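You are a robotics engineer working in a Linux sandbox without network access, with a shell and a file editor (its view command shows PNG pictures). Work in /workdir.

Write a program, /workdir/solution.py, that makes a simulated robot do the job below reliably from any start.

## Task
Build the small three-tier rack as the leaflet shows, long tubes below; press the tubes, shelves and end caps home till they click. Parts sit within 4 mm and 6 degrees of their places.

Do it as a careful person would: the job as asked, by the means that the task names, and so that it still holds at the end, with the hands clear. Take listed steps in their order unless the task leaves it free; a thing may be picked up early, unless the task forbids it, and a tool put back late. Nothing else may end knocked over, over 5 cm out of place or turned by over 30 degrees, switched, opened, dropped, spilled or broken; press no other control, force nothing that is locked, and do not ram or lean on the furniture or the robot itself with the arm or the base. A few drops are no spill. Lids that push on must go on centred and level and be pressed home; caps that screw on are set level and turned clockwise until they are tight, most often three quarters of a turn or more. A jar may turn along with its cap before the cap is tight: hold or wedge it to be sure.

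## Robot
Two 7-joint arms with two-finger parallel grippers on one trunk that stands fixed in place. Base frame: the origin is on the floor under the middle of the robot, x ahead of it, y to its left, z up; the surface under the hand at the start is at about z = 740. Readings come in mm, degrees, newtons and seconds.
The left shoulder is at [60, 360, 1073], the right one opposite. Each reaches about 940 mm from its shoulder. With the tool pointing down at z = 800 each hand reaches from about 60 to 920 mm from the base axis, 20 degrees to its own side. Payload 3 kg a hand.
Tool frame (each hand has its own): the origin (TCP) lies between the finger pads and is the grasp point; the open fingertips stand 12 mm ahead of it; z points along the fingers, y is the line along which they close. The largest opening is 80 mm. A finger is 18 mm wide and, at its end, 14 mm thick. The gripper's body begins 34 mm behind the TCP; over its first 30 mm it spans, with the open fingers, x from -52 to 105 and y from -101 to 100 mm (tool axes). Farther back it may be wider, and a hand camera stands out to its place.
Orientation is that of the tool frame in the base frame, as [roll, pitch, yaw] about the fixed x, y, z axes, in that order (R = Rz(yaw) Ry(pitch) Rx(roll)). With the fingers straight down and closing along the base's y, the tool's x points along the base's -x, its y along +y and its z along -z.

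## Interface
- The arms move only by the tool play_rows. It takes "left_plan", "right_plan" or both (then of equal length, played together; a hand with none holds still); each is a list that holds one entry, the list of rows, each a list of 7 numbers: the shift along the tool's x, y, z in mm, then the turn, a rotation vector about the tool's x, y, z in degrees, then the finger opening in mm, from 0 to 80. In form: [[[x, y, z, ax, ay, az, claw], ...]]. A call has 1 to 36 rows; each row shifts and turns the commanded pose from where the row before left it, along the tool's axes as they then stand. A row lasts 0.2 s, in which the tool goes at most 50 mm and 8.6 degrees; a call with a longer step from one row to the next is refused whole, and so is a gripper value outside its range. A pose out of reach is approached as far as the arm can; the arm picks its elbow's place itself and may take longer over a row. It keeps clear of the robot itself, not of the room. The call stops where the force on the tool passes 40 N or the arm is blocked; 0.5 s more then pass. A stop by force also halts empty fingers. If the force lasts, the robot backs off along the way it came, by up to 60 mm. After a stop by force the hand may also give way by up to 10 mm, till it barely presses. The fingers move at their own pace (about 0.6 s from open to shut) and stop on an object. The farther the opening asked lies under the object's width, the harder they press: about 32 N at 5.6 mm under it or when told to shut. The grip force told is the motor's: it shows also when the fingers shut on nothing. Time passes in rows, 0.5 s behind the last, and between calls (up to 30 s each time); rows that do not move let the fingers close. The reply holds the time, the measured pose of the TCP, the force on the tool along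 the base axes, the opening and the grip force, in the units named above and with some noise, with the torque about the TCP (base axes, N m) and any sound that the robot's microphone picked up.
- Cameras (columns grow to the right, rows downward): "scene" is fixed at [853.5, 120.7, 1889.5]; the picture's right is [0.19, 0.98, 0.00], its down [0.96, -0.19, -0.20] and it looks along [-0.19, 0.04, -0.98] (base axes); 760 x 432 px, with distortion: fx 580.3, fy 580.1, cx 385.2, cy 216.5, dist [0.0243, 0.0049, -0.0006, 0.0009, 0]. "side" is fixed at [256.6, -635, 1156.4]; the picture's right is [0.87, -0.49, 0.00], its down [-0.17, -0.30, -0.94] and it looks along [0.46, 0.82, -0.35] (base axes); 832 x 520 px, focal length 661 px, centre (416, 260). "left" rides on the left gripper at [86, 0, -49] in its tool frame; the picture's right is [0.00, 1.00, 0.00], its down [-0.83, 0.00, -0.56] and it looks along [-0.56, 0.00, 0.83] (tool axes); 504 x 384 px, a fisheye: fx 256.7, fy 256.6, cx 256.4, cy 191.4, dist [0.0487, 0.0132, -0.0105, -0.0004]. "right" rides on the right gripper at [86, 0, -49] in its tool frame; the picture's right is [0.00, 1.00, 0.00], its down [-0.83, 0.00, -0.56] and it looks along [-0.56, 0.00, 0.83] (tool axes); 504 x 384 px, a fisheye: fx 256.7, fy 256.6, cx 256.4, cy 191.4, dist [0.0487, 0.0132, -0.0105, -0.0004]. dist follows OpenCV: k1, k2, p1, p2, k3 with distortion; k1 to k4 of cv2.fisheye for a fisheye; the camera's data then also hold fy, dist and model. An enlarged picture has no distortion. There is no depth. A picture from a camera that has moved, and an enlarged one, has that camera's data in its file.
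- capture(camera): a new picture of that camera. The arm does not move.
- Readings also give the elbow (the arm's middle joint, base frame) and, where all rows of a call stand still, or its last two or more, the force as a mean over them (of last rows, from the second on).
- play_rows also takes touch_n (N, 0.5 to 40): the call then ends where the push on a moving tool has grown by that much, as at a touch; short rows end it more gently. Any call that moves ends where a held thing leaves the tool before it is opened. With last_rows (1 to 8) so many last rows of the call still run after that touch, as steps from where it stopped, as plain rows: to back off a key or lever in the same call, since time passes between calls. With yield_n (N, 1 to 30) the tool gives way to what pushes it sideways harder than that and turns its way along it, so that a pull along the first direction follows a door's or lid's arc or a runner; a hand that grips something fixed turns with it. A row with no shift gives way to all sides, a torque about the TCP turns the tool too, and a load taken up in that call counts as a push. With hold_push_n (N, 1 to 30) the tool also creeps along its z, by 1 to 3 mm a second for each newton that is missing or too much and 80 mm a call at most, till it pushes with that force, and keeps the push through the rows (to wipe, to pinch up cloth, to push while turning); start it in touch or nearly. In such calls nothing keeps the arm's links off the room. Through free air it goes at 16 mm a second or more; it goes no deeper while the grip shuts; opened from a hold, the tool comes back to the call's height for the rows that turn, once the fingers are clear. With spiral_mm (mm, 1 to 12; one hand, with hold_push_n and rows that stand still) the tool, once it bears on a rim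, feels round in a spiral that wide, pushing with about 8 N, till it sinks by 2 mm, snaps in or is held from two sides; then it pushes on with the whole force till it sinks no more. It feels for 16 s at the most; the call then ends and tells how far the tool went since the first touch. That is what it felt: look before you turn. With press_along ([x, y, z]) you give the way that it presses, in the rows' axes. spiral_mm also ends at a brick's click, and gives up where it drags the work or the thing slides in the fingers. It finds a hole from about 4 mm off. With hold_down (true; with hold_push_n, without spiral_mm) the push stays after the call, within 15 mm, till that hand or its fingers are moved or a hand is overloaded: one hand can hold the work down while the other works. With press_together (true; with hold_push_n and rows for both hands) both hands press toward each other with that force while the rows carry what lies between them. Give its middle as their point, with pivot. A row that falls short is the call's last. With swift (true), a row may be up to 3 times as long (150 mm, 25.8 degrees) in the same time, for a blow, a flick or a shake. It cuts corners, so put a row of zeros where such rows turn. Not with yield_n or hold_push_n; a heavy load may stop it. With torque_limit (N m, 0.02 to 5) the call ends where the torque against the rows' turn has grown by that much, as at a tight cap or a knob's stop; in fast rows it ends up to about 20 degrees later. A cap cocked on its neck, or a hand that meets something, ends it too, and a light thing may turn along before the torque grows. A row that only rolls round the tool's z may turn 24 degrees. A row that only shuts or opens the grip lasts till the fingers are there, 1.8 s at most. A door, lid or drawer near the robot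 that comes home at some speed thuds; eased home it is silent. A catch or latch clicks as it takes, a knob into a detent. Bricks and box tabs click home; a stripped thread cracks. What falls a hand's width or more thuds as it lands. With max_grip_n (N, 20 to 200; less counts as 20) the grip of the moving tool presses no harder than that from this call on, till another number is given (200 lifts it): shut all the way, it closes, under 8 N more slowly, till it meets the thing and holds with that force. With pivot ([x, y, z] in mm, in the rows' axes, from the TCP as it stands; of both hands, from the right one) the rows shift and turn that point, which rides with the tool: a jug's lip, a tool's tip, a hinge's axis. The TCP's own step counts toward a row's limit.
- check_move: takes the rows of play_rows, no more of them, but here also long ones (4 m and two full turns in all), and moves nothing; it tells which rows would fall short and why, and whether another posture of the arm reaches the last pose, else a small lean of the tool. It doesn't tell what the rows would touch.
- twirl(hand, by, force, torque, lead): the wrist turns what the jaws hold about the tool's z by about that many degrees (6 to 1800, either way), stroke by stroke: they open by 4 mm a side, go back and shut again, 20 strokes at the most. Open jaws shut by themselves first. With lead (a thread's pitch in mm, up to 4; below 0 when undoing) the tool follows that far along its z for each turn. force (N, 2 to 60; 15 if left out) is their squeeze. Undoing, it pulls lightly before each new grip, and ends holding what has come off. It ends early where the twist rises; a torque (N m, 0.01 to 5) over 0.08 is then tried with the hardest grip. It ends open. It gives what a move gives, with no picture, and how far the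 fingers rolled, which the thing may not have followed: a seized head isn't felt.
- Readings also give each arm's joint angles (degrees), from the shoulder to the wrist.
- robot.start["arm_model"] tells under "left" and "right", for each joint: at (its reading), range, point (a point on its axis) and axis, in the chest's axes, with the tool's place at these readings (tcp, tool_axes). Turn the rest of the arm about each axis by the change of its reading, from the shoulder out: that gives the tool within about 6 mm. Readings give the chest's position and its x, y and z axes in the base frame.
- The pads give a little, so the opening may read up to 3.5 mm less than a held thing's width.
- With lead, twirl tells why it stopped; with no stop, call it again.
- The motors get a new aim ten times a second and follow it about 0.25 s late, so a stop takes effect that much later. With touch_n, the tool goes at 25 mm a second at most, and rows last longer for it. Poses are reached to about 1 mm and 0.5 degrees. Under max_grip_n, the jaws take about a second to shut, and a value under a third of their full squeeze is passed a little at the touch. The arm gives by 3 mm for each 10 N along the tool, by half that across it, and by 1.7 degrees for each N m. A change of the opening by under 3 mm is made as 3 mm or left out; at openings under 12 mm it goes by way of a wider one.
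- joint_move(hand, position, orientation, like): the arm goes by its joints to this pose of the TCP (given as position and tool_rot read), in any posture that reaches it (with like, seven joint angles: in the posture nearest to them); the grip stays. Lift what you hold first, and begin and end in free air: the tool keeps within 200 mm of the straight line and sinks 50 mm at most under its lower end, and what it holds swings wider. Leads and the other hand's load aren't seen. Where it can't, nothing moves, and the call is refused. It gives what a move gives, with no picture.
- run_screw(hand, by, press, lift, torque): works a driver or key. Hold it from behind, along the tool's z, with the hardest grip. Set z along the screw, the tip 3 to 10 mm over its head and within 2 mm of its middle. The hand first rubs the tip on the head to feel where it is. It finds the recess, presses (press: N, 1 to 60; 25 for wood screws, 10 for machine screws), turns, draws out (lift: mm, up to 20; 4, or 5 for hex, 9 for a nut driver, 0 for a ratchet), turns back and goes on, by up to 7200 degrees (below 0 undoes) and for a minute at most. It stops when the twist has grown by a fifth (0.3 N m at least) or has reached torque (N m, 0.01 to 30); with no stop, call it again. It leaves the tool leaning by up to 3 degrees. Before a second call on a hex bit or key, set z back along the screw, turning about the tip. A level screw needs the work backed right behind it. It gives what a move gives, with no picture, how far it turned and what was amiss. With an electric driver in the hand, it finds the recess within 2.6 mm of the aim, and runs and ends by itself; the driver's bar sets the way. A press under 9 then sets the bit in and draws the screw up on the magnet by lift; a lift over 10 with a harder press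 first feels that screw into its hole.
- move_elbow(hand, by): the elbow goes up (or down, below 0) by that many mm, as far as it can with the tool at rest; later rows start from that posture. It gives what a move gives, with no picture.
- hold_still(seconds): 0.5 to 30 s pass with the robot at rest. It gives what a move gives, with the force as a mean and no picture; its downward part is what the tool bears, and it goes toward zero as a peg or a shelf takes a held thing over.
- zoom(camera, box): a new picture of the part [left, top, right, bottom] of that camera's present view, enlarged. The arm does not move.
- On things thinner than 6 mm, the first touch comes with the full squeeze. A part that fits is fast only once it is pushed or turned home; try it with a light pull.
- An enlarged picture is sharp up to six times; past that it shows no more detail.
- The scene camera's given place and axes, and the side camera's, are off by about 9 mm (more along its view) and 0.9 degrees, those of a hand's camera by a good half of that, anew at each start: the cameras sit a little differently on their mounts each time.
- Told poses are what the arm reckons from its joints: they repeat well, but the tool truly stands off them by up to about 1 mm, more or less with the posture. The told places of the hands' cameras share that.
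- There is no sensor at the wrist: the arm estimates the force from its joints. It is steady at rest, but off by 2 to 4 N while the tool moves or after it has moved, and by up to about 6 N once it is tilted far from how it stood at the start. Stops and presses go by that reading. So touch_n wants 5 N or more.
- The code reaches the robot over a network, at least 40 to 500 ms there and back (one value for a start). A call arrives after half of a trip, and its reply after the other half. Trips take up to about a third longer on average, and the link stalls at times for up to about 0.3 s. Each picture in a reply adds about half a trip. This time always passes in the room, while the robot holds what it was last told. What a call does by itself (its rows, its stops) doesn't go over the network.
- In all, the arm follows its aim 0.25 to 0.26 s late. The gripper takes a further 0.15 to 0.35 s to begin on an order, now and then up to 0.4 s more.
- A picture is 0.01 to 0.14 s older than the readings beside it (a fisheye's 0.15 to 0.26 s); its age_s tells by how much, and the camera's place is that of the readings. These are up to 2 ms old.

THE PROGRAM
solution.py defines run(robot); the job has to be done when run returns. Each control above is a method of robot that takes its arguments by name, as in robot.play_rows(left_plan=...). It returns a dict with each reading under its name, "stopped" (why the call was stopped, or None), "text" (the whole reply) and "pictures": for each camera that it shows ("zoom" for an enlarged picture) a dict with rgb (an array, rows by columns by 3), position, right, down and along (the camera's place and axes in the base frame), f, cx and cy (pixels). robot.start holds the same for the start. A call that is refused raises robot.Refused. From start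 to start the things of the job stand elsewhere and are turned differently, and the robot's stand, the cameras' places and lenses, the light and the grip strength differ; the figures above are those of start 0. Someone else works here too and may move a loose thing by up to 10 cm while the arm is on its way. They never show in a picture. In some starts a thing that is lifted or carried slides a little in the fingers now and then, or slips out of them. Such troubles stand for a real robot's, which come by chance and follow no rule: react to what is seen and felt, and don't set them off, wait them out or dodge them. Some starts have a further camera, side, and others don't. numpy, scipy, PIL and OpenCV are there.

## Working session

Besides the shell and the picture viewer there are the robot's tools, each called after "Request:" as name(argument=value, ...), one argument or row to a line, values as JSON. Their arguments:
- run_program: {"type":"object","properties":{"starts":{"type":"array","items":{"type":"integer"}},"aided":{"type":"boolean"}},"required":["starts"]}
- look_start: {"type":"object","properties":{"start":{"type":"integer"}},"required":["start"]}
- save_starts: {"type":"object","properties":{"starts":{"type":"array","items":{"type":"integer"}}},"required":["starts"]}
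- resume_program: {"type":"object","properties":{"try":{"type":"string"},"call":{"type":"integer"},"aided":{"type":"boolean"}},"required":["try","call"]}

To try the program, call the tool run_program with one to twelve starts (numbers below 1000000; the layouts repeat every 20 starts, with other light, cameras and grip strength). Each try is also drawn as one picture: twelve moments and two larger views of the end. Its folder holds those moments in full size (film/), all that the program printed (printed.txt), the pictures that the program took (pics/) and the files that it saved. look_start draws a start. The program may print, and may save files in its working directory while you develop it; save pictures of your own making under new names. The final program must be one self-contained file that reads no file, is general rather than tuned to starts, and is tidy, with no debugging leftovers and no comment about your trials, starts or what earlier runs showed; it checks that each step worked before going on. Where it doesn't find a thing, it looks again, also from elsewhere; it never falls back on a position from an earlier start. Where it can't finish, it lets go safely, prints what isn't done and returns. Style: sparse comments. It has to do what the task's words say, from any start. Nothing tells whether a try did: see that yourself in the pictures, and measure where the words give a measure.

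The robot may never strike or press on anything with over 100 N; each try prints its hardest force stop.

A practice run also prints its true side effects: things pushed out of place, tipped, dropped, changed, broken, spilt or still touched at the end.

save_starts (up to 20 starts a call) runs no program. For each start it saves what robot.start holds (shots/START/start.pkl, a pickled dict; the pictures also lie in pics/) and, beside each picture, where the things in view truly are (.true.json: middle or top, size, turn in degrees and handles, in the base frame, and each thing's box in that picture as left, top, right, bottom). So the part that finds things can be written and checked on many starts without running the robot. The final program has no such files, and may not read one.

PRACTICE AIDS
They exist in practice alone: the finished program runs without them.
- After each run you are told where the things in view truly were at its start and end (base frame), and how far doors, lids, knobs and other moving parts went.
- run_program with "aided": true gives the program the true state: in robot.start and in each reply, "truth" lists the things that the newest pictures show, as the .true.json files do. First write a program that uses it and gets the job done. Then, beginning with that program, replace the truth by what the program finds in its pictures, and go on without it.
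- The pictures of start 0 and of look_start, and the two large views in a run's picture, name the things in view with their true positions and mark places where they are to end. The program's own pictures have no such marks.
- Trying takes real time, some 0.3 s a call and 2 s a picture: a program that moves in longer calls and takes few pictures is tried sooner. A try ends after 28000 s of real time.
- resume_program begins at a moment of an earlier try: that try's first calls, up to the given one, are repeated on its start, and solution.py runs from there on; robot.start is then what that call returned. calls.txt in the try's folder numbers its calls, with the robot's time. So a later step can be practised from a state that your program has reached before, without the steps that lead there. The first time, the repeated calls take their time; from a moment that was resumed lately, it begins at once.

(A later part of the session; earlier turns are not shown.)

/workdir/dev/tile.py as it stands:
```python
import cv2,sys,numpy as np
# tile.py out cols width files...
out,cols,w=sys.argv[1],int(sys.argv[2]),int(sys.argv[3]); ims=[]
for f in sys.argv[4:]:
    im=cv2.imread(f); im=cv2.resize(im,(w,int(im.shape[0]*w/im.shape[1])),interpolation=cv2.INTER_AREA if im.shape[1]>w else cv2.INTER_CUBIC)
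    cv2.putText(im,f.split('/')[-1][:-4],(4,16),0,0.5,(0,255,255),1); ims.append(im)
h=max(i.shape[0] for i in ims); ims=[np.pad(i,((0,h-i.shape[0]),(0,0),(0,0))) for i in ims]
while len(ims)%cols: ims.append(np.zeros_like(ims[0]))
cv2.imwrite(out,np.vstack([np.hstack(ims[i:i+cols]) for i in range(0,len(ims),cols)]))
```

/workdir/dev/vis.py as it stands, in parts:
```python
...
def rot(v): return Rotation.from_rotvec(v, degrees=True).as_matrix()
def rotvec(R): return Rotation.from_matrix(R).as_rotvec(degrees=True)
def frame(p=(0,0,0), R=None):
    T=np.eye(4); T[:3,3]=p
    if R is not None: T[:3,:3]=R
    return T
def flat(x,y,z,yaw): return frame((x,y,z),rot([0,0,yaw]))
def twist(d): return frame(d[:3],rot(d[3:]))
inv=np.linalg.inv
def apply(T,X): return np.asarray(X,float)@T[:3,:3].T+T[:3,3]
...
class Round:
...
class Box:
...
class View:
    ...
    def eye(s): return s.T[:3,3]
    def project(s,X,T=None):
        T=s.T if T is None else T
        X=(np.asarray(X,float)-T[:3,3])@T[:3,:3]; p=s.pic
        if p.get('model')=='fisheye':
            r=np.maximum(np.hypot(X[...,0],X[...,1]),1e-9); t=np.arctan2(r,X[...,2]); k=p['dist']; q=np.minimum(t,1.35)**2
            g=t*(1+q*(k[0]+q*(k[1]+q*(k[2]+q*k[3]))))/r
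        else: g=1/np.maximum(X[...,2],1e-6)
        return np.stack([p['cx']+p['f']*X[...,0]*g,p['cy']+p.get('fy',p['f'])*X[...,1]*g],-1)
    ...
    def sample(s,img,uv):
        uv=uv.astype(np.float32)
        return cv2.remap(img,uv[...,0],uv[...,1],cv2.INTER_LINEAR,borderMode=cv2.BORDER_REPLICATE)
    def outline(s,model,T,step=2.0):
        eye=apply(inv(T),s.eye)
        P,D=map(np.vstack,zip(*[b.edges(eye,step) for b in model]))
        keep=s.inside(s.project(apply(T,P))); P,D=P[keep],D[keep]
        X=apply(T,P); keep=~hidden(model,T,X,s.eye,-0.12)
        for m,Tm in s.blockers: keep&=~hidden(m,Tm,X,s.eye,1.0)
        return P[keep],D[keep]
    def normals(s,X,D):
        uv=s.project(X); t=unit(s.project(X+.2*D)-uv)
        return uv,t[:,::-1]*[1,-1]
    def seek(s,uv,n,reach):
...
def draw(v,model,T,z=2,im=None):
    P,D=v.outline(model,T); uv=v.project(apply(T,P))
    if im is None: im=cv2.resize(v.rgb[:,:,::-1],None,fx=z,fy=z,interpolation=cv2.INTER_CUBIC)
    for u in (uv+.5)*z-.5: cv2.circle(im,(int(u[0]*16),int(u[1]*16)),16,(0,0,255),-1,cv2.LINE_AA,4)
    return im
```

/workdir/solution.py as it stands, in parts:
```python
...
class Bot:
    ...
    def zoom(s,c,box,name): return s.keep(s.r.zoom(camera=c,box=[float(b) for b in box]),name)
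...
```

View /workdir/v/a.png

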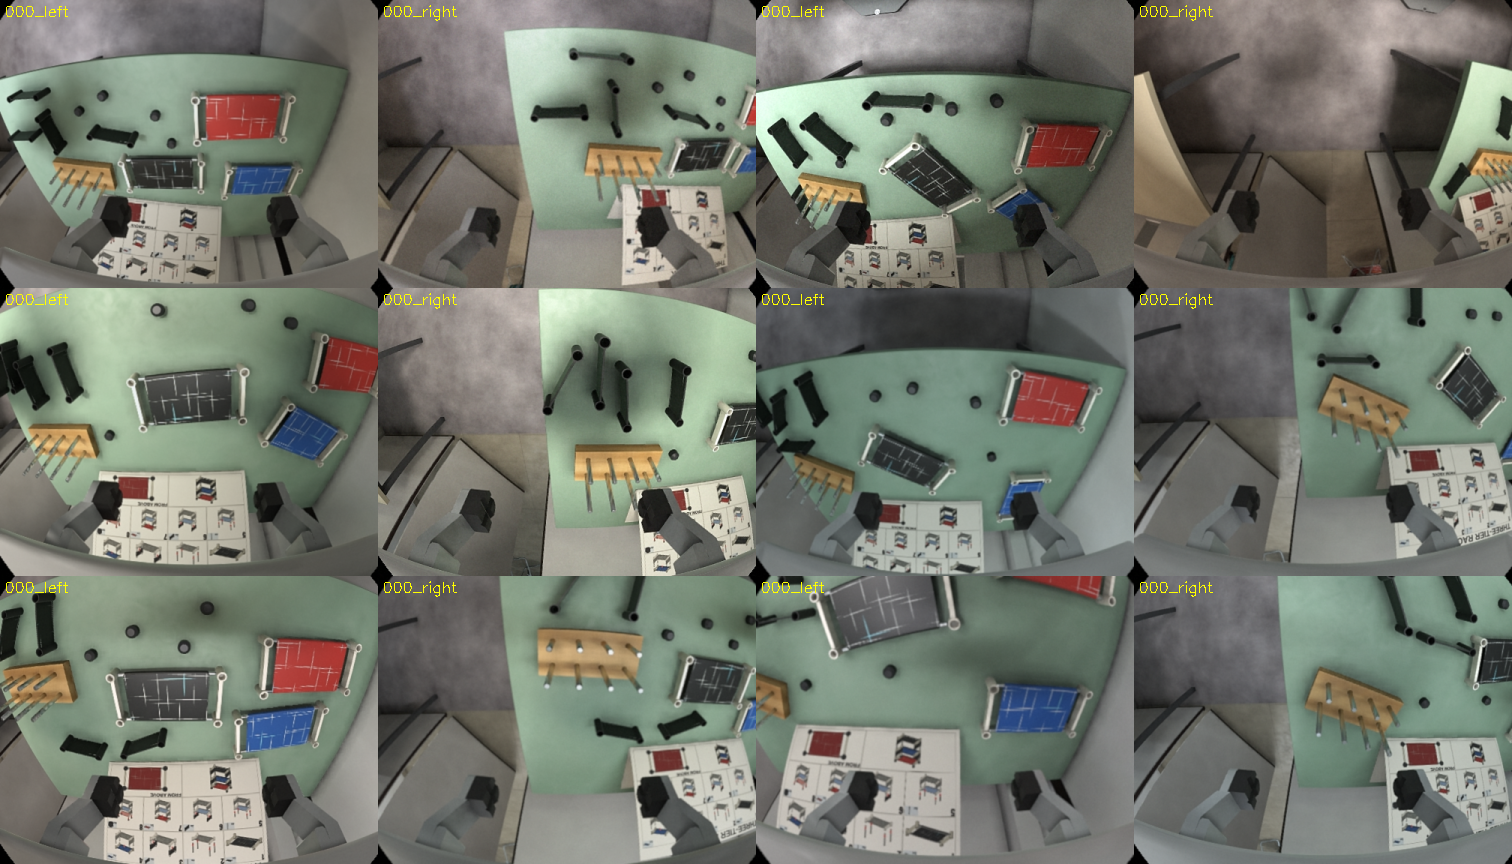

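```bash
cd /workdir; cat > dev/x1.py <<'E'
import pickle,time
from scipy.optimize import least_squares
ALONGX=rot([0,90,0])
SHELF=([Round(frame((i*105,j*52,0)),38,9,bore=6.5) for i in(-1,1) for j in(-1,1)]
    +[Box((i*105-4,-52,7),(i*105+4,52,31.5),axes=()) for i in(-1,1)]
    +[Box((-82.8,-52,23),(82.8,52,24),axes=(1,))]
    +[Round(frame((-105,j*52,19),ALONGX),210,4,rims=()) for j in(-1,1)]
    +[Round(frame((-82.8,j*52,19),ALONGX),165.6,4.8,rims=()) for j in(-1,1)])
def tube(L): return [Round(frame((0,0,1)),L-2,5,rims=()),Round(frame((0,0,L-1)),1,5,4,rims=(1,)),Round(frame(),1,4,5,rims=(0,))]
PANEL=[Round(frame((0,j*52,0)),52,9,bore=7) for j in(-1,1)]+[Box((-1.5,-44,0),(1.5,44,52),axes=(1,))]
CAP=[Round(frame(),14,12),Round(frame((0,0,14)),6,12,6.5,rims=(1,))]
CAM=np.array([86,0,-49.4])
def down(yaw,tilt=0.): return rot([0,0,yaw])@rot([0,-tilt,0])@np.diag([-1.,1,-1])
def yaw_of(R): return np.degrees(np.arctan2(-R[0,1],R[1,1]))
def wrap(a): return (a+180)%360-180
def fingers(w): return [Box((-11,s*w/2,-11),(11,s*(w/2+15),13)) for s in(-1,1)]+[Box((-12,s*(w/2+3),-40),(12,s*(w/2+30),-9)) for s in(-1,1)]+[Box((-35,-101,-100),(35,101,-34))]
class Arm:
    def __init__(s,r,side):
        s.r,s.side=r,side; s.last=r.start; s.delta=np.zeros(3); s.E=np.eye(4); s.aim=s.pose(); s.claw=80 if s.get('grasp_force')<5 else max(0,s.get('grip_width')-6); s.n=0
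        s.pic=None
    def get(s,k): return s.last[s.side+'_'+k]
    def pose(s): return frame(np.array(s.get('position'))+s.delta,Rotation.from_euler('xyz',s.get('tool_rot'),degrees=True).as_matrix())
    def show(s,tag=''):
        l=s.last; T=s.pose(); print(tag,'t',l['time_s'],T[:3,3],'err',T[:3,3]-s.aim[:3,3],rotvec(T[:3,:3]@s.aim[:3,:3].T),'F',s.get('force'),'T',s.get('wrist_torque'),'w',s.get('grip_width'),s.get('grasp_force'),l['stopped'] or '',{k:v for k,v in l.items() if not k.startswith(('left','right','chest')) and k not in('text','pictures','time_s','stopped','truth')} or '')
    def play(s,poses,**k):
        for i in range(0,len(poses),36):
            rows=[]
            for T in poses[i:i+36]:
                d=inv(s.aim)@T; rows.append([*map(float,d[:3,3]),*map(float,rotvec(d[:3,:3])),float(s.claw)]); s.aim=T
            s.last=s.r.play_rows(**{s.side+'_plan':[rows]},**k)
            if s.last['stopped']: s.show('STOP'); s.aim=s.pose(); return False
        return True
    def line(s,T,step=45):
        A=s.aim; sg=1 if s.side=='left' else -1
        dy=wrap(yaw_of(T[:3,:3])-yaw_of(A[:3,:3]))
        head=lambda T:np.degrees(np.arctan2(T[1,3]-360*sg,T[0,3]-60))
        q=s.get('joint angles')[6]+sg*(dy-head(T)+head(A))
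        if q>119+16: dy-=360*sg
        if q<-209-16: dy+=360*sg
        w=rotvec(A[:3,:3].T@rot([0,0,-dy])@T[:3,:3]); d=T[:3,3]-A[:3,3]
        n=int(max(1,np.ceil(np.linalg.norm(d)/step),np.ceil((abs(dy)+np.linalg.norm(w))/8.4)))
        return [frame(A[:3,3]+d*t,rot([0,0,dy*t])@A[:3,:3]@rot(w*t)) for t in np.arange(1,n+1)/n]
    def go(s,T,step=45,wait=0,**k): return s.play(s.line(T,step)+[T]*wait,**k)
    def up(s,dz,**k): return s.go(frame((0,0,dz))@s.aim,**k)
    def grip(s,w,**k): s.claw=w; return s.play([s.aim],**k)
    def look(s,X=None,name=None,margin=8):
        T=s.pose(); 
        if X is None: r=s.r.capture(camera=s.side)
        else:
            RC=Rotation.from_matrix(np.c_[[0,1,0],[-.8269,0,-.5624],[-.5624,0,.8269]]).as_matrix()
            v=View(FISH,T@frame(CAM,RC)@s.E); uv=v.project(X); lo=np.maximum(uv.min(0)-margin,0); hi=np.minimum(uv.max(0)+margin,[504,384])
            r=s.r.zoom(camera=s.side,box=[float(a) for a in(*lo,*hi)])
        s.truth=r.get('truth')
        v=View(list(r['pictures'].values())[0]); v.T=v.told@s.E
        d=v.told[:3,3]-T[:3,:3]@CAM-T[:3,3]
        if np.linalg.norm(d)<2.5: s.delta=s.delta+d; s.aim=frame(d)@s.aim
        v.tool=s.pose(); v.blockers=[(fingers(s.get('grip_width')),v.tool)]
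        if name: cv2.imwrite(name+'.png',v.rgb[:,:,::-1]); pickle.dump((v.pic,v.T,v.tool,s.get('grip_width')),open(name+'.pkl','wb'))
        return v
FISH=dict(rgb=np.zeros((384,504,3),np.uint8),f=256.7,fy=256.6,cx=256.4,cy=191.4,dist=[0.0487,0.0132,-0.0105,-0.0004],model='fisheye')
def search(v,model,T,span,step,dzs=(0,),yaws=(0,)):
    P,D=v.outline(model,T); X=apply(T,P); uv,n=v.normals(X,D@T[:3,:3].T)
    px=np.linalg.norm(v.project(X+step*v.T[:3,0])-uv,axis=1).mean()
    img=cv2.GaussianBlur(v.img,(0,0),max(px*.4,.3)); gx,gy=cv2.Sobel(img,-1,1,0)/8,cv2.Sobel(img,-1,0,1)/8
    a=np.arange(-span,span+.01,step); best=(-1,)
    for dz in dzs:
      for y in yaws:
        G=np.array([(i,j,dz) for i in a for j in a]); Ty=T@flat(0,0,0,y)
        u=v.project(apply(Ty,P)[None]+G[:,None])
        g=np.linalg.norm(v.sample(gx,u)*n[:,:1]+v.sample(gy,u)*n[:,1:],axis=2); sc=(g/(g+5)).mean(1)
        if sc.max()>best[0]: best=sc.max(),frame(G[sc.argmax()])@Ty
    return best[1]
def fit(views,model,T0,sig,reaches=(6,4,3,2,2),start=None):
    T=T0 if start is None else start; sig=np.array(sig,float); d=inv(T0)@T; x=np.r_[d[:3,3],rotvec(d[:3,:3])]
    for reach in reaches:
        obs=[]
        for v in views:
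            P,D=v.outline(model,T); uv,n=v.normals(apply(T,P),D@T[:3,:3].T); off,w=v.seek(uv,n,reach); obs.append((v,P,uv+off[:,None]*n,n,np.sqrt(w)))
        f=lambda x:np.concatenate([((v.project(apply(T0@twist(x),P))-t)*n).sum(1)*w for v,P,t,n,w in obs])
        for it in range(3):
            r=f(x); J=np.array([(f(x+e*1e-3)-r)/1e-3 for e in np.eye(6)]).T; W=1/(1+(r/max(reach/4,.4))**2)/4
            x=x-np.linalg.solve(J.T@(J*W[:,None])+np.diag(sig**-2),J.T@(W*r)+x/sig**2)
        T=T0@twist(x)
    w=np.concatenate([o[4] for o in obs])**2
    return T,float((w*(abs(r)<.8)).mean())
def corners(T,lo,hi): return apply(T,[(x,y,z) for x in(lo[0],hi[0]) for y in(lo[1],hi[1]) for z in(lo[2],hi[2])])
def calibrate(a,B):
    V=[]
    for yaw,tilt,back,hz in [(0,15,90,190),(70,0,110,200),(-70,0,110,200),(0,35,120,150)]:
        R=down(yaw,tilt); C=B[:3,3]+rot([0,0,yaw])@[-back,0,hz+30]
        a.go(frame(C-R@CAM,R),wait=1); v=a.look(corners(B,(-114,-61,0),(114,61,38)),f'cal{a.side}{len(V)}',12)
        if not V:
            T=search(v,SHELF,B,12,2,(-6,-3,0,3,6),(-1,0,1)); T,q=fit([v],SHELF,T,[9]*3+[1]*3,(8,6,4,3,2)); a.E=inv(v.told)@B@inv(T)@v.T; v.T=v.told@a.E
        T=search(v,SHELF,B,6,1,(-2,0,2)); T,q=fit([v],SHELF,T,[9]*3+[1]*3); print('cal',q,(inv(B)@T)[:3,3])
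        P,D=v.outline(SHELF,T); uv,n=v.normals(apply(T,P),D@T[:3,:3].T); off,w=v.seek(uv,n,2); V.append((v,P,uv+off[:,None]*n,n,np.sqrt(w)))
        f=lambda x:np.concatenate([((v.project(apply(B@twist(x[6:]),P),v.told@twist(x[:6]))-t)*n).sum(1)*w for v,P,t,n,w in V]+[3*x/[4,4,4,.4,.4,.4,9,9,2,.1,.1,3]])
        r=least_squares(f,np.r_[a.E[:3,3],rotvec(a.E[:3,:3]),np.zeros(6)],loss='soft_l1',f_scale=1); a.E=twist(r.x[:6]); B1=B@twist(r.x[6:])
        print('  ',r.x,np.median(abs(r.fun)))
    return B1
def truth(robot,name): return [flat(*t['centre'][:2],740,t['yaw']) for t in robot.start['truth'] if t['name']==name]
def ov(name,v,*mt):
    im=None
    for m,T in mt: im=draw(v,m,T,1.5,im)
    cv2.imwrite(name+'.png',im)
E
cat > dev/e4.py <<'E'
def run(robot):
    L,a=Arm(robot,'left'),Arm(robot,'right')
    L.go(frame((450,450,1100),down(0)))
    B=calibrate(a,truth(robot,'black rack shelf')[0]); print(B[:3,3],yaw_of(B))
    for k,(T,off) in enumerate(zip(truth(robot,'long rack tube'),[0,1.5,2.5,3.5])):
        T=frame(T[:3,3]+[0,0,5]); top=T[:3,3]+[0,0,125]; R=down(0,0)
        a.claw=30; a.go(frame(top+[-10,0,90],R)); a.go(frame(top+[0,0,30],R),wait=1)
        v=a.look(corners(T,(-12,-12,20),(12,12,125)),f't{k}a'); v.blockers.append(([Box((-100,-100,-5),(100,100,22))],T))
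        T=search(v,tube(125),T,3,.5); T,q=fit([v],tube(125),T,[2,2,.3,1,1,.01]); print('tube',T[:3,3],T[:3,2],q); ov(f't{k}a_o',v,(tube(125),T))
        a.go(frame(apply(T,[0,0,110]),R),step=15); a.show('at'); a.grip(0); a.show('grip'); H=inv(a.pose())@T
        a.up(70,step=20,wait=1); a.show('lifted')
        S=apply(B,[(105,-52,38),(-105,-52,38),(105,52,38),(-105,52,38)][k])
        R=down(30,0); a.go(frame(S+[0,0,110+90],R)); a.go(frame(S+[0,0,110+10],R),wait=1)
        v=a.look(corners(frame(S),(-15,-15,-38),(15,15,110)),f't{k}b'); 
        T2,q=fit([v],tube(125),v.tool@H,[1,1,2,1,1,.01]); H2=inv(v.tool)@T2; print('held',H[:3,3],H2[:3,3],H2[:3,2],q)
        v.blockers.append((tube(125),T2)); B2,q=fit([v],SHELF,B,[2,2,.2,.01,.01,.2]); S2=apply(B2@inv(B),S); print('socket',S,S2,q); ov(f't{k}b_o',v,(SHELF,B2)); 
        G=frame(S2+[off,0,3]-T2[:3,3])@v.tool; a.go(G); a.show('above')
        for i in range(18):
            a.up(-2); a.show(f'{k} depth {S2[2]-(a.pose()@H2)[2,3]:.1f}')
            if a.get('force')[2]>32 or a.last['stopped']: break
        a.grip(30); a.show('open'); a.up(80); v=a.look(None,f't{k}c'); print([(t['name'],t['centre'],t['tilt'],t['foot_top_z']) for t in a.truth if 'long' in t['name'] or 'black' in t['name']])
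        B=B2
E
cat dev/vis.py dev/x1.py dev/e4.py > solution.py
```

```text
(no output)
```

Request:
run_program(
  starts=[7],
  aided=true,
)

```text
start 7: the program crashed; ended at 136 s after 111 calls; force stops 0; side effects: sr long3 is still touched; picture: runs/007_start7/film.png
truly, at the start (base frame, mm): black rack shelf middle [607.0, 149.0, 759.0], turned -90.0 degrees; stiff side panel middle [428.0, -15.0, 766.0], turned 95.0 degrees; stiff side panel middle [483.0, -170.0, 766.0], turned 64.0 degrees; stiff side panel middle [517.0, -314.0, 766.0], turned -86.0 degrees; stiff side panel middle [377.0, -297.0, 766.0], turned 120.0 degrees; long rack tube middle [664.0, -105.0, 807.0], turned -102.0 degrees; long rack tube middle [654.0, -152.0, 807.0], turned -102.0 degrees; long rack tube middle [644.0, -199.0, 807.0], turned -102.0 degrees; long rack tube middle [634.0, -246.0, 807.0], turned -102.0 degrees; blue rack shelf middle [582.0, 404.0, 759.0], turned -13.0 degrees; short rack tube middle [617.0, -95.0, 790.0], turned -102.0 degrees; short rack tube middle [607.0, -142.0, 790.0], turned -102.0 degrees; short rack tube middle [597.0, -189.0, 790.0], turned -102.0 degrees; short rack tube middle [587.0, -236.0, 790.0], turned -102.0 degrees; red rack shelf middle [376.0, 475.0, 759.0], turned 89.0 degrees; end cap middle [416.0, 272.0, 750.0], turned -6.0 degrees
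truly, at the end (base frame, mm): black rack shelf middle [611.0, 153.0, 759.0], turned -90.0 degrees; stiff side panel middle [428.0, -15.0, 766.0], turned 95.0 degrees; stiff side panel middle [483.0, -170.0, 766.0], turned 64.0 degrees; stiff side panel middle [517.0, -314.0, 766.0], turned -86.0 degrees; stiff side panel middle [377.0, -297.0, 766.0], turned 120.0 degrees; long rack tube middle [560.0, 48.0, 827.0], turned -72.0 degrees; long rack tube middle [559.0, 258.0, 827.0], turned -71.0 degrees; long rack tube middle [664.0, 48.0, 827.0], turned -72.0 degrees; long rack tube middle [657.0, 174.0, 841.0], turned -77.0 degrees; blue rack shelf middle [582.0, 404.0, 759.0], turned -13.0 degrees; short rack tube middle [617.0, -95.0, 790.0], turned -102.0 degrees; short rack tube middle [607.0, -142.0, 790.0], turned -102.0 degrees; short rack tube middle [597.0, -189.0, 790.0], turned -102.0 degrees; short rack tube middle [587.0, -236.0, 790.0], turned -102.0 degrees; red rack shelf middle [376.0, 475.0, 759.0], turned 89.0 degrees; end cap middle [416.0, 272.0, 750.0], turned -6.0 degrees
T [-0.12, 0.06, -0.04] w 9.6 33.3  
open t 120.2 [663.85  48.9  870.05] err [ 1.75  1.27 14.48] [ 0.53 -0.73 -0.1 ] F [0.2, -0.2, 0.4] T [-0.02, 0.05, -0.09] w 30.3 0.0  
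[('black rack shelf', [611.0, 153.0, 759.0], 0, [740.0, 778.0]), ('long rack tube', [560.0, 48.0, 827.0], 0, [764.0, 889.0]), ('long rack tube', [559.0, 258.0, 827.0], 0, [764.0, 889.0]), ('long rack tube', [664.0, 48.0, 827.0], 0, [764.0, 889.0]), ('long rack tube', [634.0, -246.0, 807.0], 0, [745.0, 870.0])]
tube [ 632.63 -245.79  745.  ] [0. 0. 1.] 0.7227988243103027
at t 127.4 [ 631.59 -245.71  856.05] err [-1.18  0.02  1.05] [ 0.2 -0.1  0. ] F [-0.6, -1.3, 0.2] T [0.17, -0.01, 0.11] w 30.3 0.0  
grip t 128.7 [ 631.29 -245.41  855.55] err [-1.48  0.32  0.55] [ 0.1 -0.1  0. ] F [-0.5, -1.1, -0.3] T [0.14, -0.01, 0.1] w 9.3 32.9  
lifted t 130.5 [ 631.49 -245.41  925.85] err [-1.28  0.32  0.85] [ 0.2 -0.1  0. ] F [0.4, -0.9, -1.9] T [0.11, -0.01, 0.11] w 9.3 32.9  
Traceback (most recent call last):
  File "solution.py", line 238, in run
    T2,q=fit([v],tube(125),v.tool@H,[1,1,2,1,1,.01]); H2=inv(v.tool)@T2; print('held',H[:3,3],H2[:3,3],H2[:3,2],q)
         ~~~^^^^^^^^^^^^^^^^^^^^^^^^^^^^^^^^^^^^^^^^
  File "solution.py", line 197, in fit
    P,D=v.outline(model,T); uv,n=v.normals(apply(T,P),D@T[:3,:3].T); off,w=v.seek(uv,n,reach); obs.append((v,P,uv+off[:,None]*n,n,np.sqrt(w)))
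                                                                           ~~~~~~^^^^^^^^^^^^
  File "solution.py", line 106, in seek
    prof=sum(s.sample(s.img,uv[:,None]+o[:,None]*n[:,None]+k*t[:,None]) for k in(-1.2,0,1.2))/3
         ~~~^^^^^^^^^^^^^^^^^^^^^^^^^^^^^^^^^^^^^^^^^^^^^^^^^^^^^^^^^^^^^^^^^^^^^^^^^^^^^^^^^
  File "solution.py", line 106, in <genexpr>
    prof=sum(s.sample(s.img,uv[:,None]+o[:,None]*n[:,None]+k*t[:,None]) for k in(-1.2,0,1.2))/3
             ~~~~~~~~^^^^^^^^^^^^^^^^^^^^^^^^^^^^^^^^^^^^^^^^^^^^^^^^^^
  File "solution.py", line 93, in sample
    return cv2.remap(img,uv[...,0],uv[...,1],cv2.INTER_LINEAR,borderMode=cv2.BORDER_REPLICATE)
           ~~~~~~~~~^^^^^^^^^^^^^^^^^^^^^^^^^^^^^^^^^^^^^^^^^^^^^^^^^^^^^^^^^^^^^^^^^^^^^^^^^^
cv2.error: OpenCV(4.12.0) /io/opencv/modules/imgproc/src/imgwarp.cpp:1703: error: (-215:Assertion failed) !_map1.empty() in function 'remap'
```

```bash
cd /workdir; R=runs/007_start7; grep -v "^ *File\|~~~" $R/printed.txt | sed 's/ T \[[^]]*\]//' | cut -c1-170 | awk 'NR<62 || NR%3==0' | head -90; python3 dev/tile.py v/a.png 3 504 $R/t0a_o.png $R/t0b.png $R/t0b_o.png $R/t1b.png $R/t2b.png $R/t2c.png
```

```text
cal 0.8717175126075745 [ 0.   -0.01 -0.01]
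   [ 0.32 -1.23  7.7  -0.7  -0.    0.    1.84 -2.74  0.47 -0.01  0.    0.45] 0.19621864972688144
cal 0.8754763603210449 [1.87 1.26 1.22]
   [ 3.31  0.31  9.77 -0.58 -0.07 -0.   -0.91 -0.59  0.13 -0.07  0.01  0.41] 0.20724157539214078
cal 0.8835294246673584 [-0.51 -0.42  0.28]
   [ 2.93 -0.2  10.36 -0.54  0.02 -0.08 -0.66 -0.6  -0.66 -0.1   0.    0.54] 0.2067656848782742
cal 0.8142111897468567 [-0.13 -0.21 -0.35]
   [ 3.43  0.18  9.65 -0.58 -0.13  0.07 -0.69 -0.65  0.25 -0.12  0.02  0.32] 0.2565373876479202
[606.35 149.69 740.25] -89.6770162016714
tube [ 662.7  -104.94  745.04] [0. 0. 1.] 0.6847141981124878
at t 24.2 [ 662.61 -105.    855.25] err [-0.39 -0.07  0.21] [-0.   0.  -0.2] F [-0.4, -0.6, -0.7] w 29.7 0.1  
grip t 25.6 [ 662.71 -105.1   855.15] err [-0.29 -0.17  0.11] [-0.1  0.  -0.2] F [-0.2, -0.6, -0.7] w 9.3 32.8  
lifted t 27.4 [ 662.91 -105.3   925.25] err [-0.09 -0.37  0.21] [-0.   0.  -0.2] F [-1.5, -0.9, -0.5] w 9.3 32.8  
held [  0.01   0.35 110.11] [  0.03   0.04 110.11] [-0. -0. -1.] 0.7805209755897522
socket [555.03  44.38 778.32] [555.03  44.25 778.31] 0.745406448841095
above t 31.8 [555.28  44.68 892.2 ] err [0.2  0.45 0.78] [-0.09 -0.05  0.  ] F [0.0, -1.7, -1.0] w 9.3 33.8  
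0 depth -1.4 t 32.8 [555.58  44.68 889.8 ] err [0.5  0.45 0.38] [-0.  0.  0.] F [0.4, -0.3, -0.4] w 9.3 33.0  
0 depth 0.4 t 33.7 [555.48  44.58 888.  ] err [0.4  0.35 0.58] [-0.  0.  0.] F [-0.1, 0.0, 0.1] w 9.3 33.5  
0 depth 2.4 t 34.7 [555.58  44.48 886.  ] err [0.5  0.25 0.58] [-0.  0.  0.] F [-0.9, -0.6, 0.3] w 9.3 32.8  
0 depth 4.7 t 35.7 [555.48  44.68 883.7 ] err [0.4  0.45 0.28] [-0.  0.  0.] F [-0.2, -1.6, -0.7] w 9.3 32.6  
0 depth 7.1 t 36.7 [555.38  44.48 881.3 ] err [ 0.3   0.25 -0.12] [-0.  0.  0.] F [0.1, -1.1, -0.3] w 9.3 33.1  
0 depth 8.0 t 37.6 [555.58  44.58 880.4 ] err [0.5  0.35 0.98] [-0.  0.  0.] F [-0.1, -1.0, -0.6] w 9.3 32.8  
0 depth 9.8 t 38.6 [555.58  44.48 878.6 ] err [0.5  0.25 1.18] [-0.09 -0.05  0.  ] F [-0.1, -1.6, 0.0] w 9.3 33.1  
0 depth 12.2 t 39.6 [555.38  44.58 876.2 ] err [0.3  0.35 0.78] [-0.09 -0.05  0.  ] F [0.5, -0.8, 0.1] w 9.3 33.6  
0 depth 13.3 t 40.5 [555.78  44.68 875.1 ] err [0.7  0.45 1.68] [-0.09 -0.05  0.  ] F [-0.9, -0.6, 2.6] w 9.3 32.9  
0 depth 13.4 t 41.5 [555.38  44.78 875.  ] err [0.3  0.55 3.58] [-0.12 -0.19 -0.  ] F [-0.6, -1.2, 5.5] w 9.3 32.9  
0 depth 13.5 t 42.5 [555.88  45.18 874.9 ] err [0.8  0.95 5.48] [-0.14  0.04  0.  ] F [-2.4, -1.7, 9.2] w 9.3 33.0  
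0 depth 13.6 t 43.5 [555.78  45.18 874.8 ] err [0.7  0.95 7.38] [-0.04 -0.14 -0.  ] F [-1.8, -0.9, 12.2] w 9.3 33.0  
0 depth 14.4 t 44.4 [555.68  44.98 874.  ] err [0.6  0.75 8.58] [ 0.1  -0.17  0.  ] F [-2.8, -1.4, 16.0] w 9.3 33.5  {'heard': 'snap'}
0 depth 14.4 t 45.3 [555.78  45.18 874.  ] err [ 0.7   0.95 10.58] [ 0.06 -0.31 -0.1 ] F [-3.9, -3.5, 19.8] w 9.3 33.3  
0 depth 14.5 t 46.4 [555.88  45.18 873.9 ] err [ 0.8   0.95 12.48] [ 0.2  -0.35 -0.  ] F [-4.8, -3.0, 23.3] w 9.3 33.1  
0 depth 15.0 t 47.4 [556.18  45.18 873.4 ] err [ 1.1   0.95 13.98] [ 0.35 -0.61 -0.  ] F [-5.9, -3.9, 25.8] w 9.3 32.5  
0 depth 17.2 t 48.4 [556.38  45.88 871.2 ] err [ 1.3   1.65 13.78] [ 0.26 -0.66 -0.  ] F [-4.7, -5.2, 23.9] w 9.2 32.3  
0 depth 19.1 t 49.4 [556.68  46.28 869.3 ] err [ 1.6   2.05 13.88] [ 0.3  -0.52 -0.  ] F [-4.1, -3.8, 24.2] w 9.2 32.5  
open t 51.1 [556.68  46.28 869.1 ] err [ 1.6   2.05 13.68] [ 0.3  -0.52 -0.  ] F [-0.2, -0.3, 0.3] w 30.3 0.1  
[('black rack shelf', [608.0, 151.0, 759.0], 0, [740.0, 778.0]), ('long rack tube', [557.0, 45.0, 827.0], 0, [764.0, 889.0]), ('long rack tube', [654.0, -152.0, 807.0], 0
tube [ 653.27 -151.94  745.01] [-0.  0.  1.] 0.7439309358596802
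at t 57.5 [ 652.7  -151.41  855.6 ] err [-0.51  0.45  0.59] [ 0.1 -0.  -0.2] F [0.0, -0.6, -0.6] w 30.3 0.1  
grip t 58.9 [ 652.8  -151.71  855.7 ] err [-0.41  0.15  0.69] [ 0.1 -0.  -0.2] F [-0.2, -0.5, -0.6] w 9.3 32.8  
lifted t 60.6 [ 652.5  -151.81  925.4 ] err [-0.71  0.05  0.39] [ 0.1 -0.  -0.2] F [-0.3, -1.1, -2.1] w 9.3 33.1  
held [ -0.47  -0.42 110.69] [ -0.4   -0.05 110.69] [ 0.  0. -1.] 0.7725332379341125
socket [553.7  254.25 778.39] [554.11 255.59 778.48] 0.764475405216217
above t 66.3 [556.18 255.67 893.  ] err [0.51 0.21 0.84] [ 0. -0. -0.] F [-0.8, 0.2, 0.0] w 9.3 33.0  
1 depth -1.3 t 67.3 [556.08 255.67 890.5 ] err [0.41 0.21 0.34] [ 0. -0. -0.] F [-1.2, -0.3, 0.8] w 9.3 32.9  
1 depth 0.7 t 68.2 [556.08 255.77 888.5 ] err [0.41 0.31 0.34] [ 0. -0. -0.] F [-2.1, -0.8, 0.9] w 9.3 33.3  
1 depth 2.9 t 69.1 [556.28 255.77 886.3 ] err [0.61 0.31 0.14] [ 0. -0. -0.] F [-0.7, -0.4, 1.3] w 9.3 32.7  
1 depth 4.9 t 70.1 [555.98 255.57 884.3 ] err [0.31 0.11 0.14] [ 0. -0. -0.] F [-1.7, -0.4, 0.6] w 9.3 33.1  
1 depth 6.3 t 71.0 [556.28 255.77 882.9 ] err [0.61 0.31 0.74] [ 0. -0. -0.] F [-1.5, -0.6, 0.8] w 9.3 32.7  
1 depth 8.7 t 72.0 [556.08 255.77 880.5 ] err [0.41 0.31 0.34] [ 0. -0. -0.] F [0.7, -0.1, 0.1] w 9.3 33.2  
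1 depth 11.0 t 73.0 [556.18 255.97 878.2 ] err [0.51 0.51 0.04] [ 0. -0. -0.] F [1.4, -0.6, 0.6] w 9.3 33.1  
1 depth 13.0 t 73.9 [556.18 255.87 876.2 ] err [0.51 0.41 0.04] [ 0. -0. -0.] F [0.5, -0.2, -0.1] w 9.3 33.6  
1 depth 13.1 t 74.9 [556.28 255.97 876.1 ] err [0.61 0.51 1.94] [ 0. -0. -0.] F [0.5, -0.3, 2.0] w 9.3 32.6  
1 depth 13.2 t 75.9 [556.28 255.97 876.  ] err [0.61 0.51 3.84] [ 0. -0. -0.] F [0.0, -0.7, 5.5] w 9.3 33.6  
1 depth 13.2 t 76.9 [556.38 256.17 876.  ] err [0.71 0.71 5.84] [ 0. -0. -0.] F [-0.3, -1.1, 8.9] w 9.3 32.9  
1 depth 13.2 t 77.9 [556.58 256.57 876.  ] err [0.91 1.11 7.84] [ 0. -0. -0.] F [-0.6, -1.4, 11.9] w 9.3 32.6  
1 depth 13.3 t 78.9 [556.88 256.57 875.9 ] err [1.21 1.11 9.74] [ 0.19 -0.12 -0.  ] F [-0.3, -0.1, 14.1] w 9.3 32.8  
1 depth 14.2 t 79.9 [556.58 256.47 875.  ] err [ 0.91  1.01 10.84] [ 0.28 -0.3  -0.  ] F [-2.6, -1.0, 14.8] w 9.3 33.2  {'heard': 'snap'}
1 depth 14.3 t 80.9 [556.68 256.67 874.9 ] err [ 1.01  1.21 12.74] [ 0.28 -0.3  -0.  ] F [-2.6, -1.4, 17.6] w 9.3 32.5  
1 depth 14.3 t 81.8 [556.58 257.47 874.9 ] err [ 0.91  2.01 14.74] [ 0.33 -0.39  0.  ] F [-3.1, -1.7, 20.7] w 9.3 32.9  
1 depth 14.3 t 82.8 [556.68 257.47 874.9 ] err [ 1.01  2.01 16.74] [ 0.43 -0.56  0.  ] F [-3.8, -1.7, 23.3] w 9.3 32.8  
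1 depth 14.5 t 83.7 [556.98 257.87 874.7 ] err [ 1.31  2.41 18.54] [ 0.48 -0.65  0.  ] F [-4.8, -2.1, 26.0] w 9.3 33.1  
[('black rack shelf', [609.0, 152.0, 759.0], 0, [740.0, 778.0]), ('long rack tube', [557.0, 48.0, 827.0], 0, [764.0, 889.0]), ('long rack tube', [558.0, 258.0, 827.0], 0,
grip t 94.8 [ 642.1  -198.76  855.4 ] err [-1.14  0.1   0.37] [ 0.1 -0.1  0.1] F [0.7, 0.0, -0.5] w 9.3 32.6  
socket [659.36  46.21 778.17] [660.13  47.82 778.2 ] 0.7201634049415588
2 depth 0.3 t 103.2 [661.25  47.8  888.25] err [-0.85  0.17  0.68] [ 0.05 -0.09  0.  ] F [-1.3, -0.7, -1.9] w 9.3 33.2  
2 depth 6.7 t 106.0 [661.05  47.7  881.85] err [-1.05  0.07  0.28] [ 0. -0.  0.] F [0.0, 1.4, -1.2] w 9.3 33.5  
2 depth 12.7 t 108.9 [660.95  47.5  875.85] err [-1.15 -0.13  0.28] [ 0. -0.  0.] F [-0.4, 0.9, -0.5] w 9.3 32.8  
2 depth 13.2 t 111.8 [661.75  48.3  875.35] err [-0.35  0.67  5.78] [ 0. -0.  0.] F [-1.6, 0.0, 7.4] w 9.3 32.9  
2 depth 14.4 t 114.6 [663.15  48.4  874.15] err [ 1.05  0.77 10.58] [ 0.25 -0.43 -0.  ] F [-2.3, -2.1, 16.0] w 9.3 32.8  {'heard': 'snap'}
2 depth 14.4 t 117.5 [664.75  48.7  874.15] err [ 2.65  1.07 16.58] [ 0.53 -0.73 -0.1 ] F [-2.5, -3.4, 23.8] w 9.3 32.4  
[('black rack shelf', [611.0, 153.0, 759.0], 0, [740.0, 778.0]), ('long rack tube', [560.0, 48.0, 827.0], 0, [764.0, 889.0]), ('long rack tube', [559.0, 258.0, 827.0], 0,
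grip t 128.7 [ 631.29 -245.41  855.55] err [-1.48  0.32  0.55] [ 0.1 -0.1  0. ] F [-0.5, -1.1, -0.3] w 9.3 32.9  
    prof=sum(s.sample(s.img,uv[:,None]+o[:,None]*n[:,None]+k*t[:,None]) for k in(-1.2,0,1.2))/3
cv2.error: OpenCV(4.12.0) /io/opencv/modules/imgproc/src/imgwarp.cpp:1703: error: (-215:Assertion failed) !_map1.empty() in function 'remap'
```

View /workdir/v/a.png

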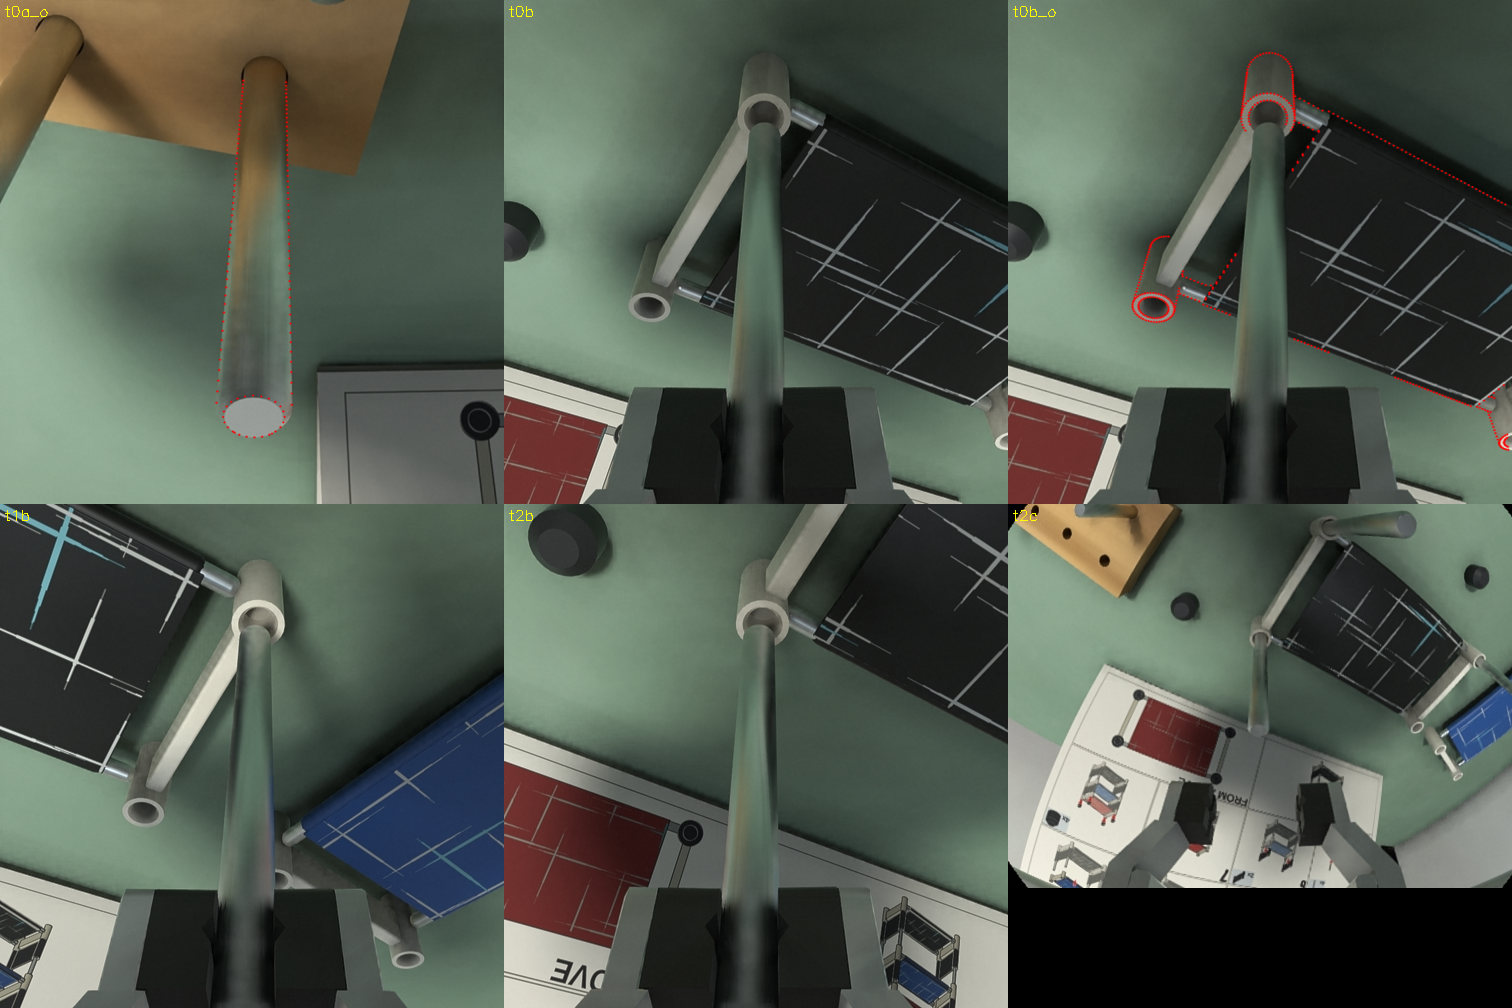

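```bash
cd /workdir; python3 - <<'E'
s=open('dev/x1.py').read()
s=s.replace("""s.aim=s.pose(); return False
        return True""","""s.aim=s.pose(); return False
        if np.linalg.norm(s.get('force'))<4.5:
            d=inv(s.aim)@s.pose(); s.aim=s.aim@twist(np.r_[d[:3,3]*.3,rotvec(d[:3,:3])*.2])
        return True""")
s+='''
def allt(a): print('   TRUTH',[(t['name'][:9],t['centre'],t['yaw'],t['tilt'],t['foot_top_z']) for t in a.truth if abs(t['centre'][0]-BASE[0])<130 and abs(t['centre'][1]-BASE[1])<130])
BASE=[526,177]
def side(robot,X,w,name,cam='side'):
    p=robot.start['pictures'].get(cam) or SIDE; u,v=View(p).project(X); r=robot.zoom(camera=cam,box=[float(a) for a in(u-w/2,v-w*.31,u+w/2,v+w*.31)]); cv2.imwrite(name+'.png',r['pictures']['zoom']['rgb'][:,:,::-1]); pickle.dump(r,open(name+'.pkl','wb')); return r
def put_tube(a,T,L,B,S,yaw,k,mode):
    T=frame(T[:3,3]+[0,0,5]); top=T[:3,3]+[0,0,L]; R=down(0,0); safe=max(S[2]+L+10,900+L)
    a.claw=30; a.go(frame((*top[:2],safe),R)); a.go(frame(top+[0,0,30],R),wait=1)
    v=a.look(corners(T,(-12,-12,20),(12,12,L)),f't{k}a'); v.blockers.append(([Box((-100,-100,-5),(100,100,22))],T))
    T=search(v,tube(L),T,3,.5); T,q=fit([v],tube(L),T,[2,2,.3,1,1,.01]); print('tube',T[:3,3],T[:3,2],q)
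    a.go(frame(apply(T,[0,0,L-15]),R),step=15); a.grip(0); H=inv(a.pose())@T
    a.up(safe-a.aim[2,3],step=30); S=np.array(S)
    R=down(yaw,0); a.go(frame((*S[:2],safe),R)); a.go(frame(S+[0,0,L-15+10],R),wait=1)
    v=a.look(corners(frame(S),(-15,-15,-38),(15,15,L-15)),f't{k}b'); 
    T2,q=fit([v],tube(L),v.tool@H,[1,1,2,1,1,.01]); H2=inv(v.tool)@T2; print('held',H[:3,3],H2[:3,3],H2[:3,2],q)
    v.blockers.append((tube(L),T2)); B2=search(v,SHELF,B,4,1); B2,q=fit([v],SHELF,B2,[2,2,.2,.01,.01,.2]); S2=apply(B2@inv(B),S); print('socket',S,S2,q)
    a.go(frame(S2+[0,0,3]-T2[:3,3])@v.tool); a.show('above'); a.up(-14,step=5); a.show('in')
    if mode==0: a.play([a.aim]*3,hold_push_n=20)
    else: a.up(-16,step=1.5,touch_n=18)
    a.show(f'{k} depth {S2[2]-(a.pose()@H2)[2,3]:.1f}'); print(a.last['text'].split('right_elbow')[1][:300]); 
    a.grip(30); a.show('open'); a.aim=a.pose(); a.up(safe-a.aim[2,3]); a.show('up')
    return B2
def put_panel(a,P,B,end,ztop,k,probe):
    y=wrap(yaw_of(P)+90); y=y if abs(y)<=90 else wrap(y+180); R=down(y); a.claw=30; safe=max(ztop+70,950)
    a.go(frame((*P[:2,3],safe),R)); a.go(frame(apply(P,[0,0,52+70]),R),wait=1); v=a.look(corners(P,(-12,-64,0),(12,64,52)),f'p{k}a')
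    P=search(v,PANEL,P,3,1); P,q=fit([v],PANEL,P,[2,2,.3,.1,.1,1]); print('panel',P[:3,3],yaw_of(P),q); ov(f'p{k}a_o',v,(PANEL,P))
    R=down(y+wrap(2*(yaw_of(P)+90-y))/2); a.go(frame(apply(P,[0,0,46]),R),step=20); a.grip(0); a.show('grip'); H=inv(a.pose())@P
    a.up(safe-a.aim[2,3],step=30)
    G=B@flat(end*105,0,ztop-B[2,3]+8,0); 
    if abs(wrap(yaw_of((G@inv(H))[:3,:3])-20))>90: G=G@flat(0,0,0,180)
    T=G@inv(H); a.go(frame((0,0,safe-T[2,3]))@T); a.go(T,wait=1); a.look(None,f'p{k}f')
    v=a.look(corners(G,(-12,-64,-40),(12,64,52)),f'p{k}b'); P2,q=fit([v],PANEL,v.tool@H,[1,1,1,1,1,1]); H2=inv(v.tool)@P2; d=inv(H)@H2; print('held',d[:3,3],rotvec(d[:3,:3]),q); ov(f'p{k}b_o',v,(PANEL,P2))
    a.go(frame((0,0,-5))@G@inv(H2)); a.show('above'); side(a.r,a.aim[:3,3],300,f'p{k}s')
    for i in range(probe):
        ok=a.up(-8,step=4,touch_n=6); a.show(f'bottom {(a.pose()@H2)[2,3]:.1f}')
        if not ok: break
    side(a.r,a.aim[:3,3],300,f'p{k}t')
    a.grip(30); a.show('open'); a.up(safe-a.aim[2,3]); a.show('up'); a.look(None,f'p{k}c'); allt(a)
'''
open('dev/x1.py','w').write(s)
E
cat > dev/e5.py <<'E'
def run(robot):
    L,a=Arm(robot,'left'),Arm(robot,'right')
    L.go(frame((450,520,1100),down(0)))
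    B=calibrate(a,truth(robot,'black rack shelf')[0]); print(B[:3,3],yaw_of(B))
    for k,T in enumerate(truth(robot,'long rack tube')):
        B=put_tube(a,T,125,B,apply(B,[(105,-52,38),(105,52,38),(-105,-52,38),(-105,52,38)][k]),30,k,k%2)
    a.go(frame(B[:3,3]+[-30,-30,230],down(30)),wait=1); v=a.look(corners(B,(-114,-61,0),(114,61,150)),'base'); B=search(v,SHELF,B,4,1); B,q=fit([v],SHELF,B,[2,2,.2,.01,.01,.5]); print(B[:3,3],yaw_of(B),q); allt(a)
    Ps=truth(robot,'stiff side panel')
    put_panel(a,Ps[3],B,1,889,0,16)
    put_panel(a,Ps[1],B,-1,889,1,6)
    print('E',a.E.tolist(),'B',B.tolist())
E
cat dev/vis.py dev/x1.py dev/e5.py > solution.py
```

```text
(no output)
```

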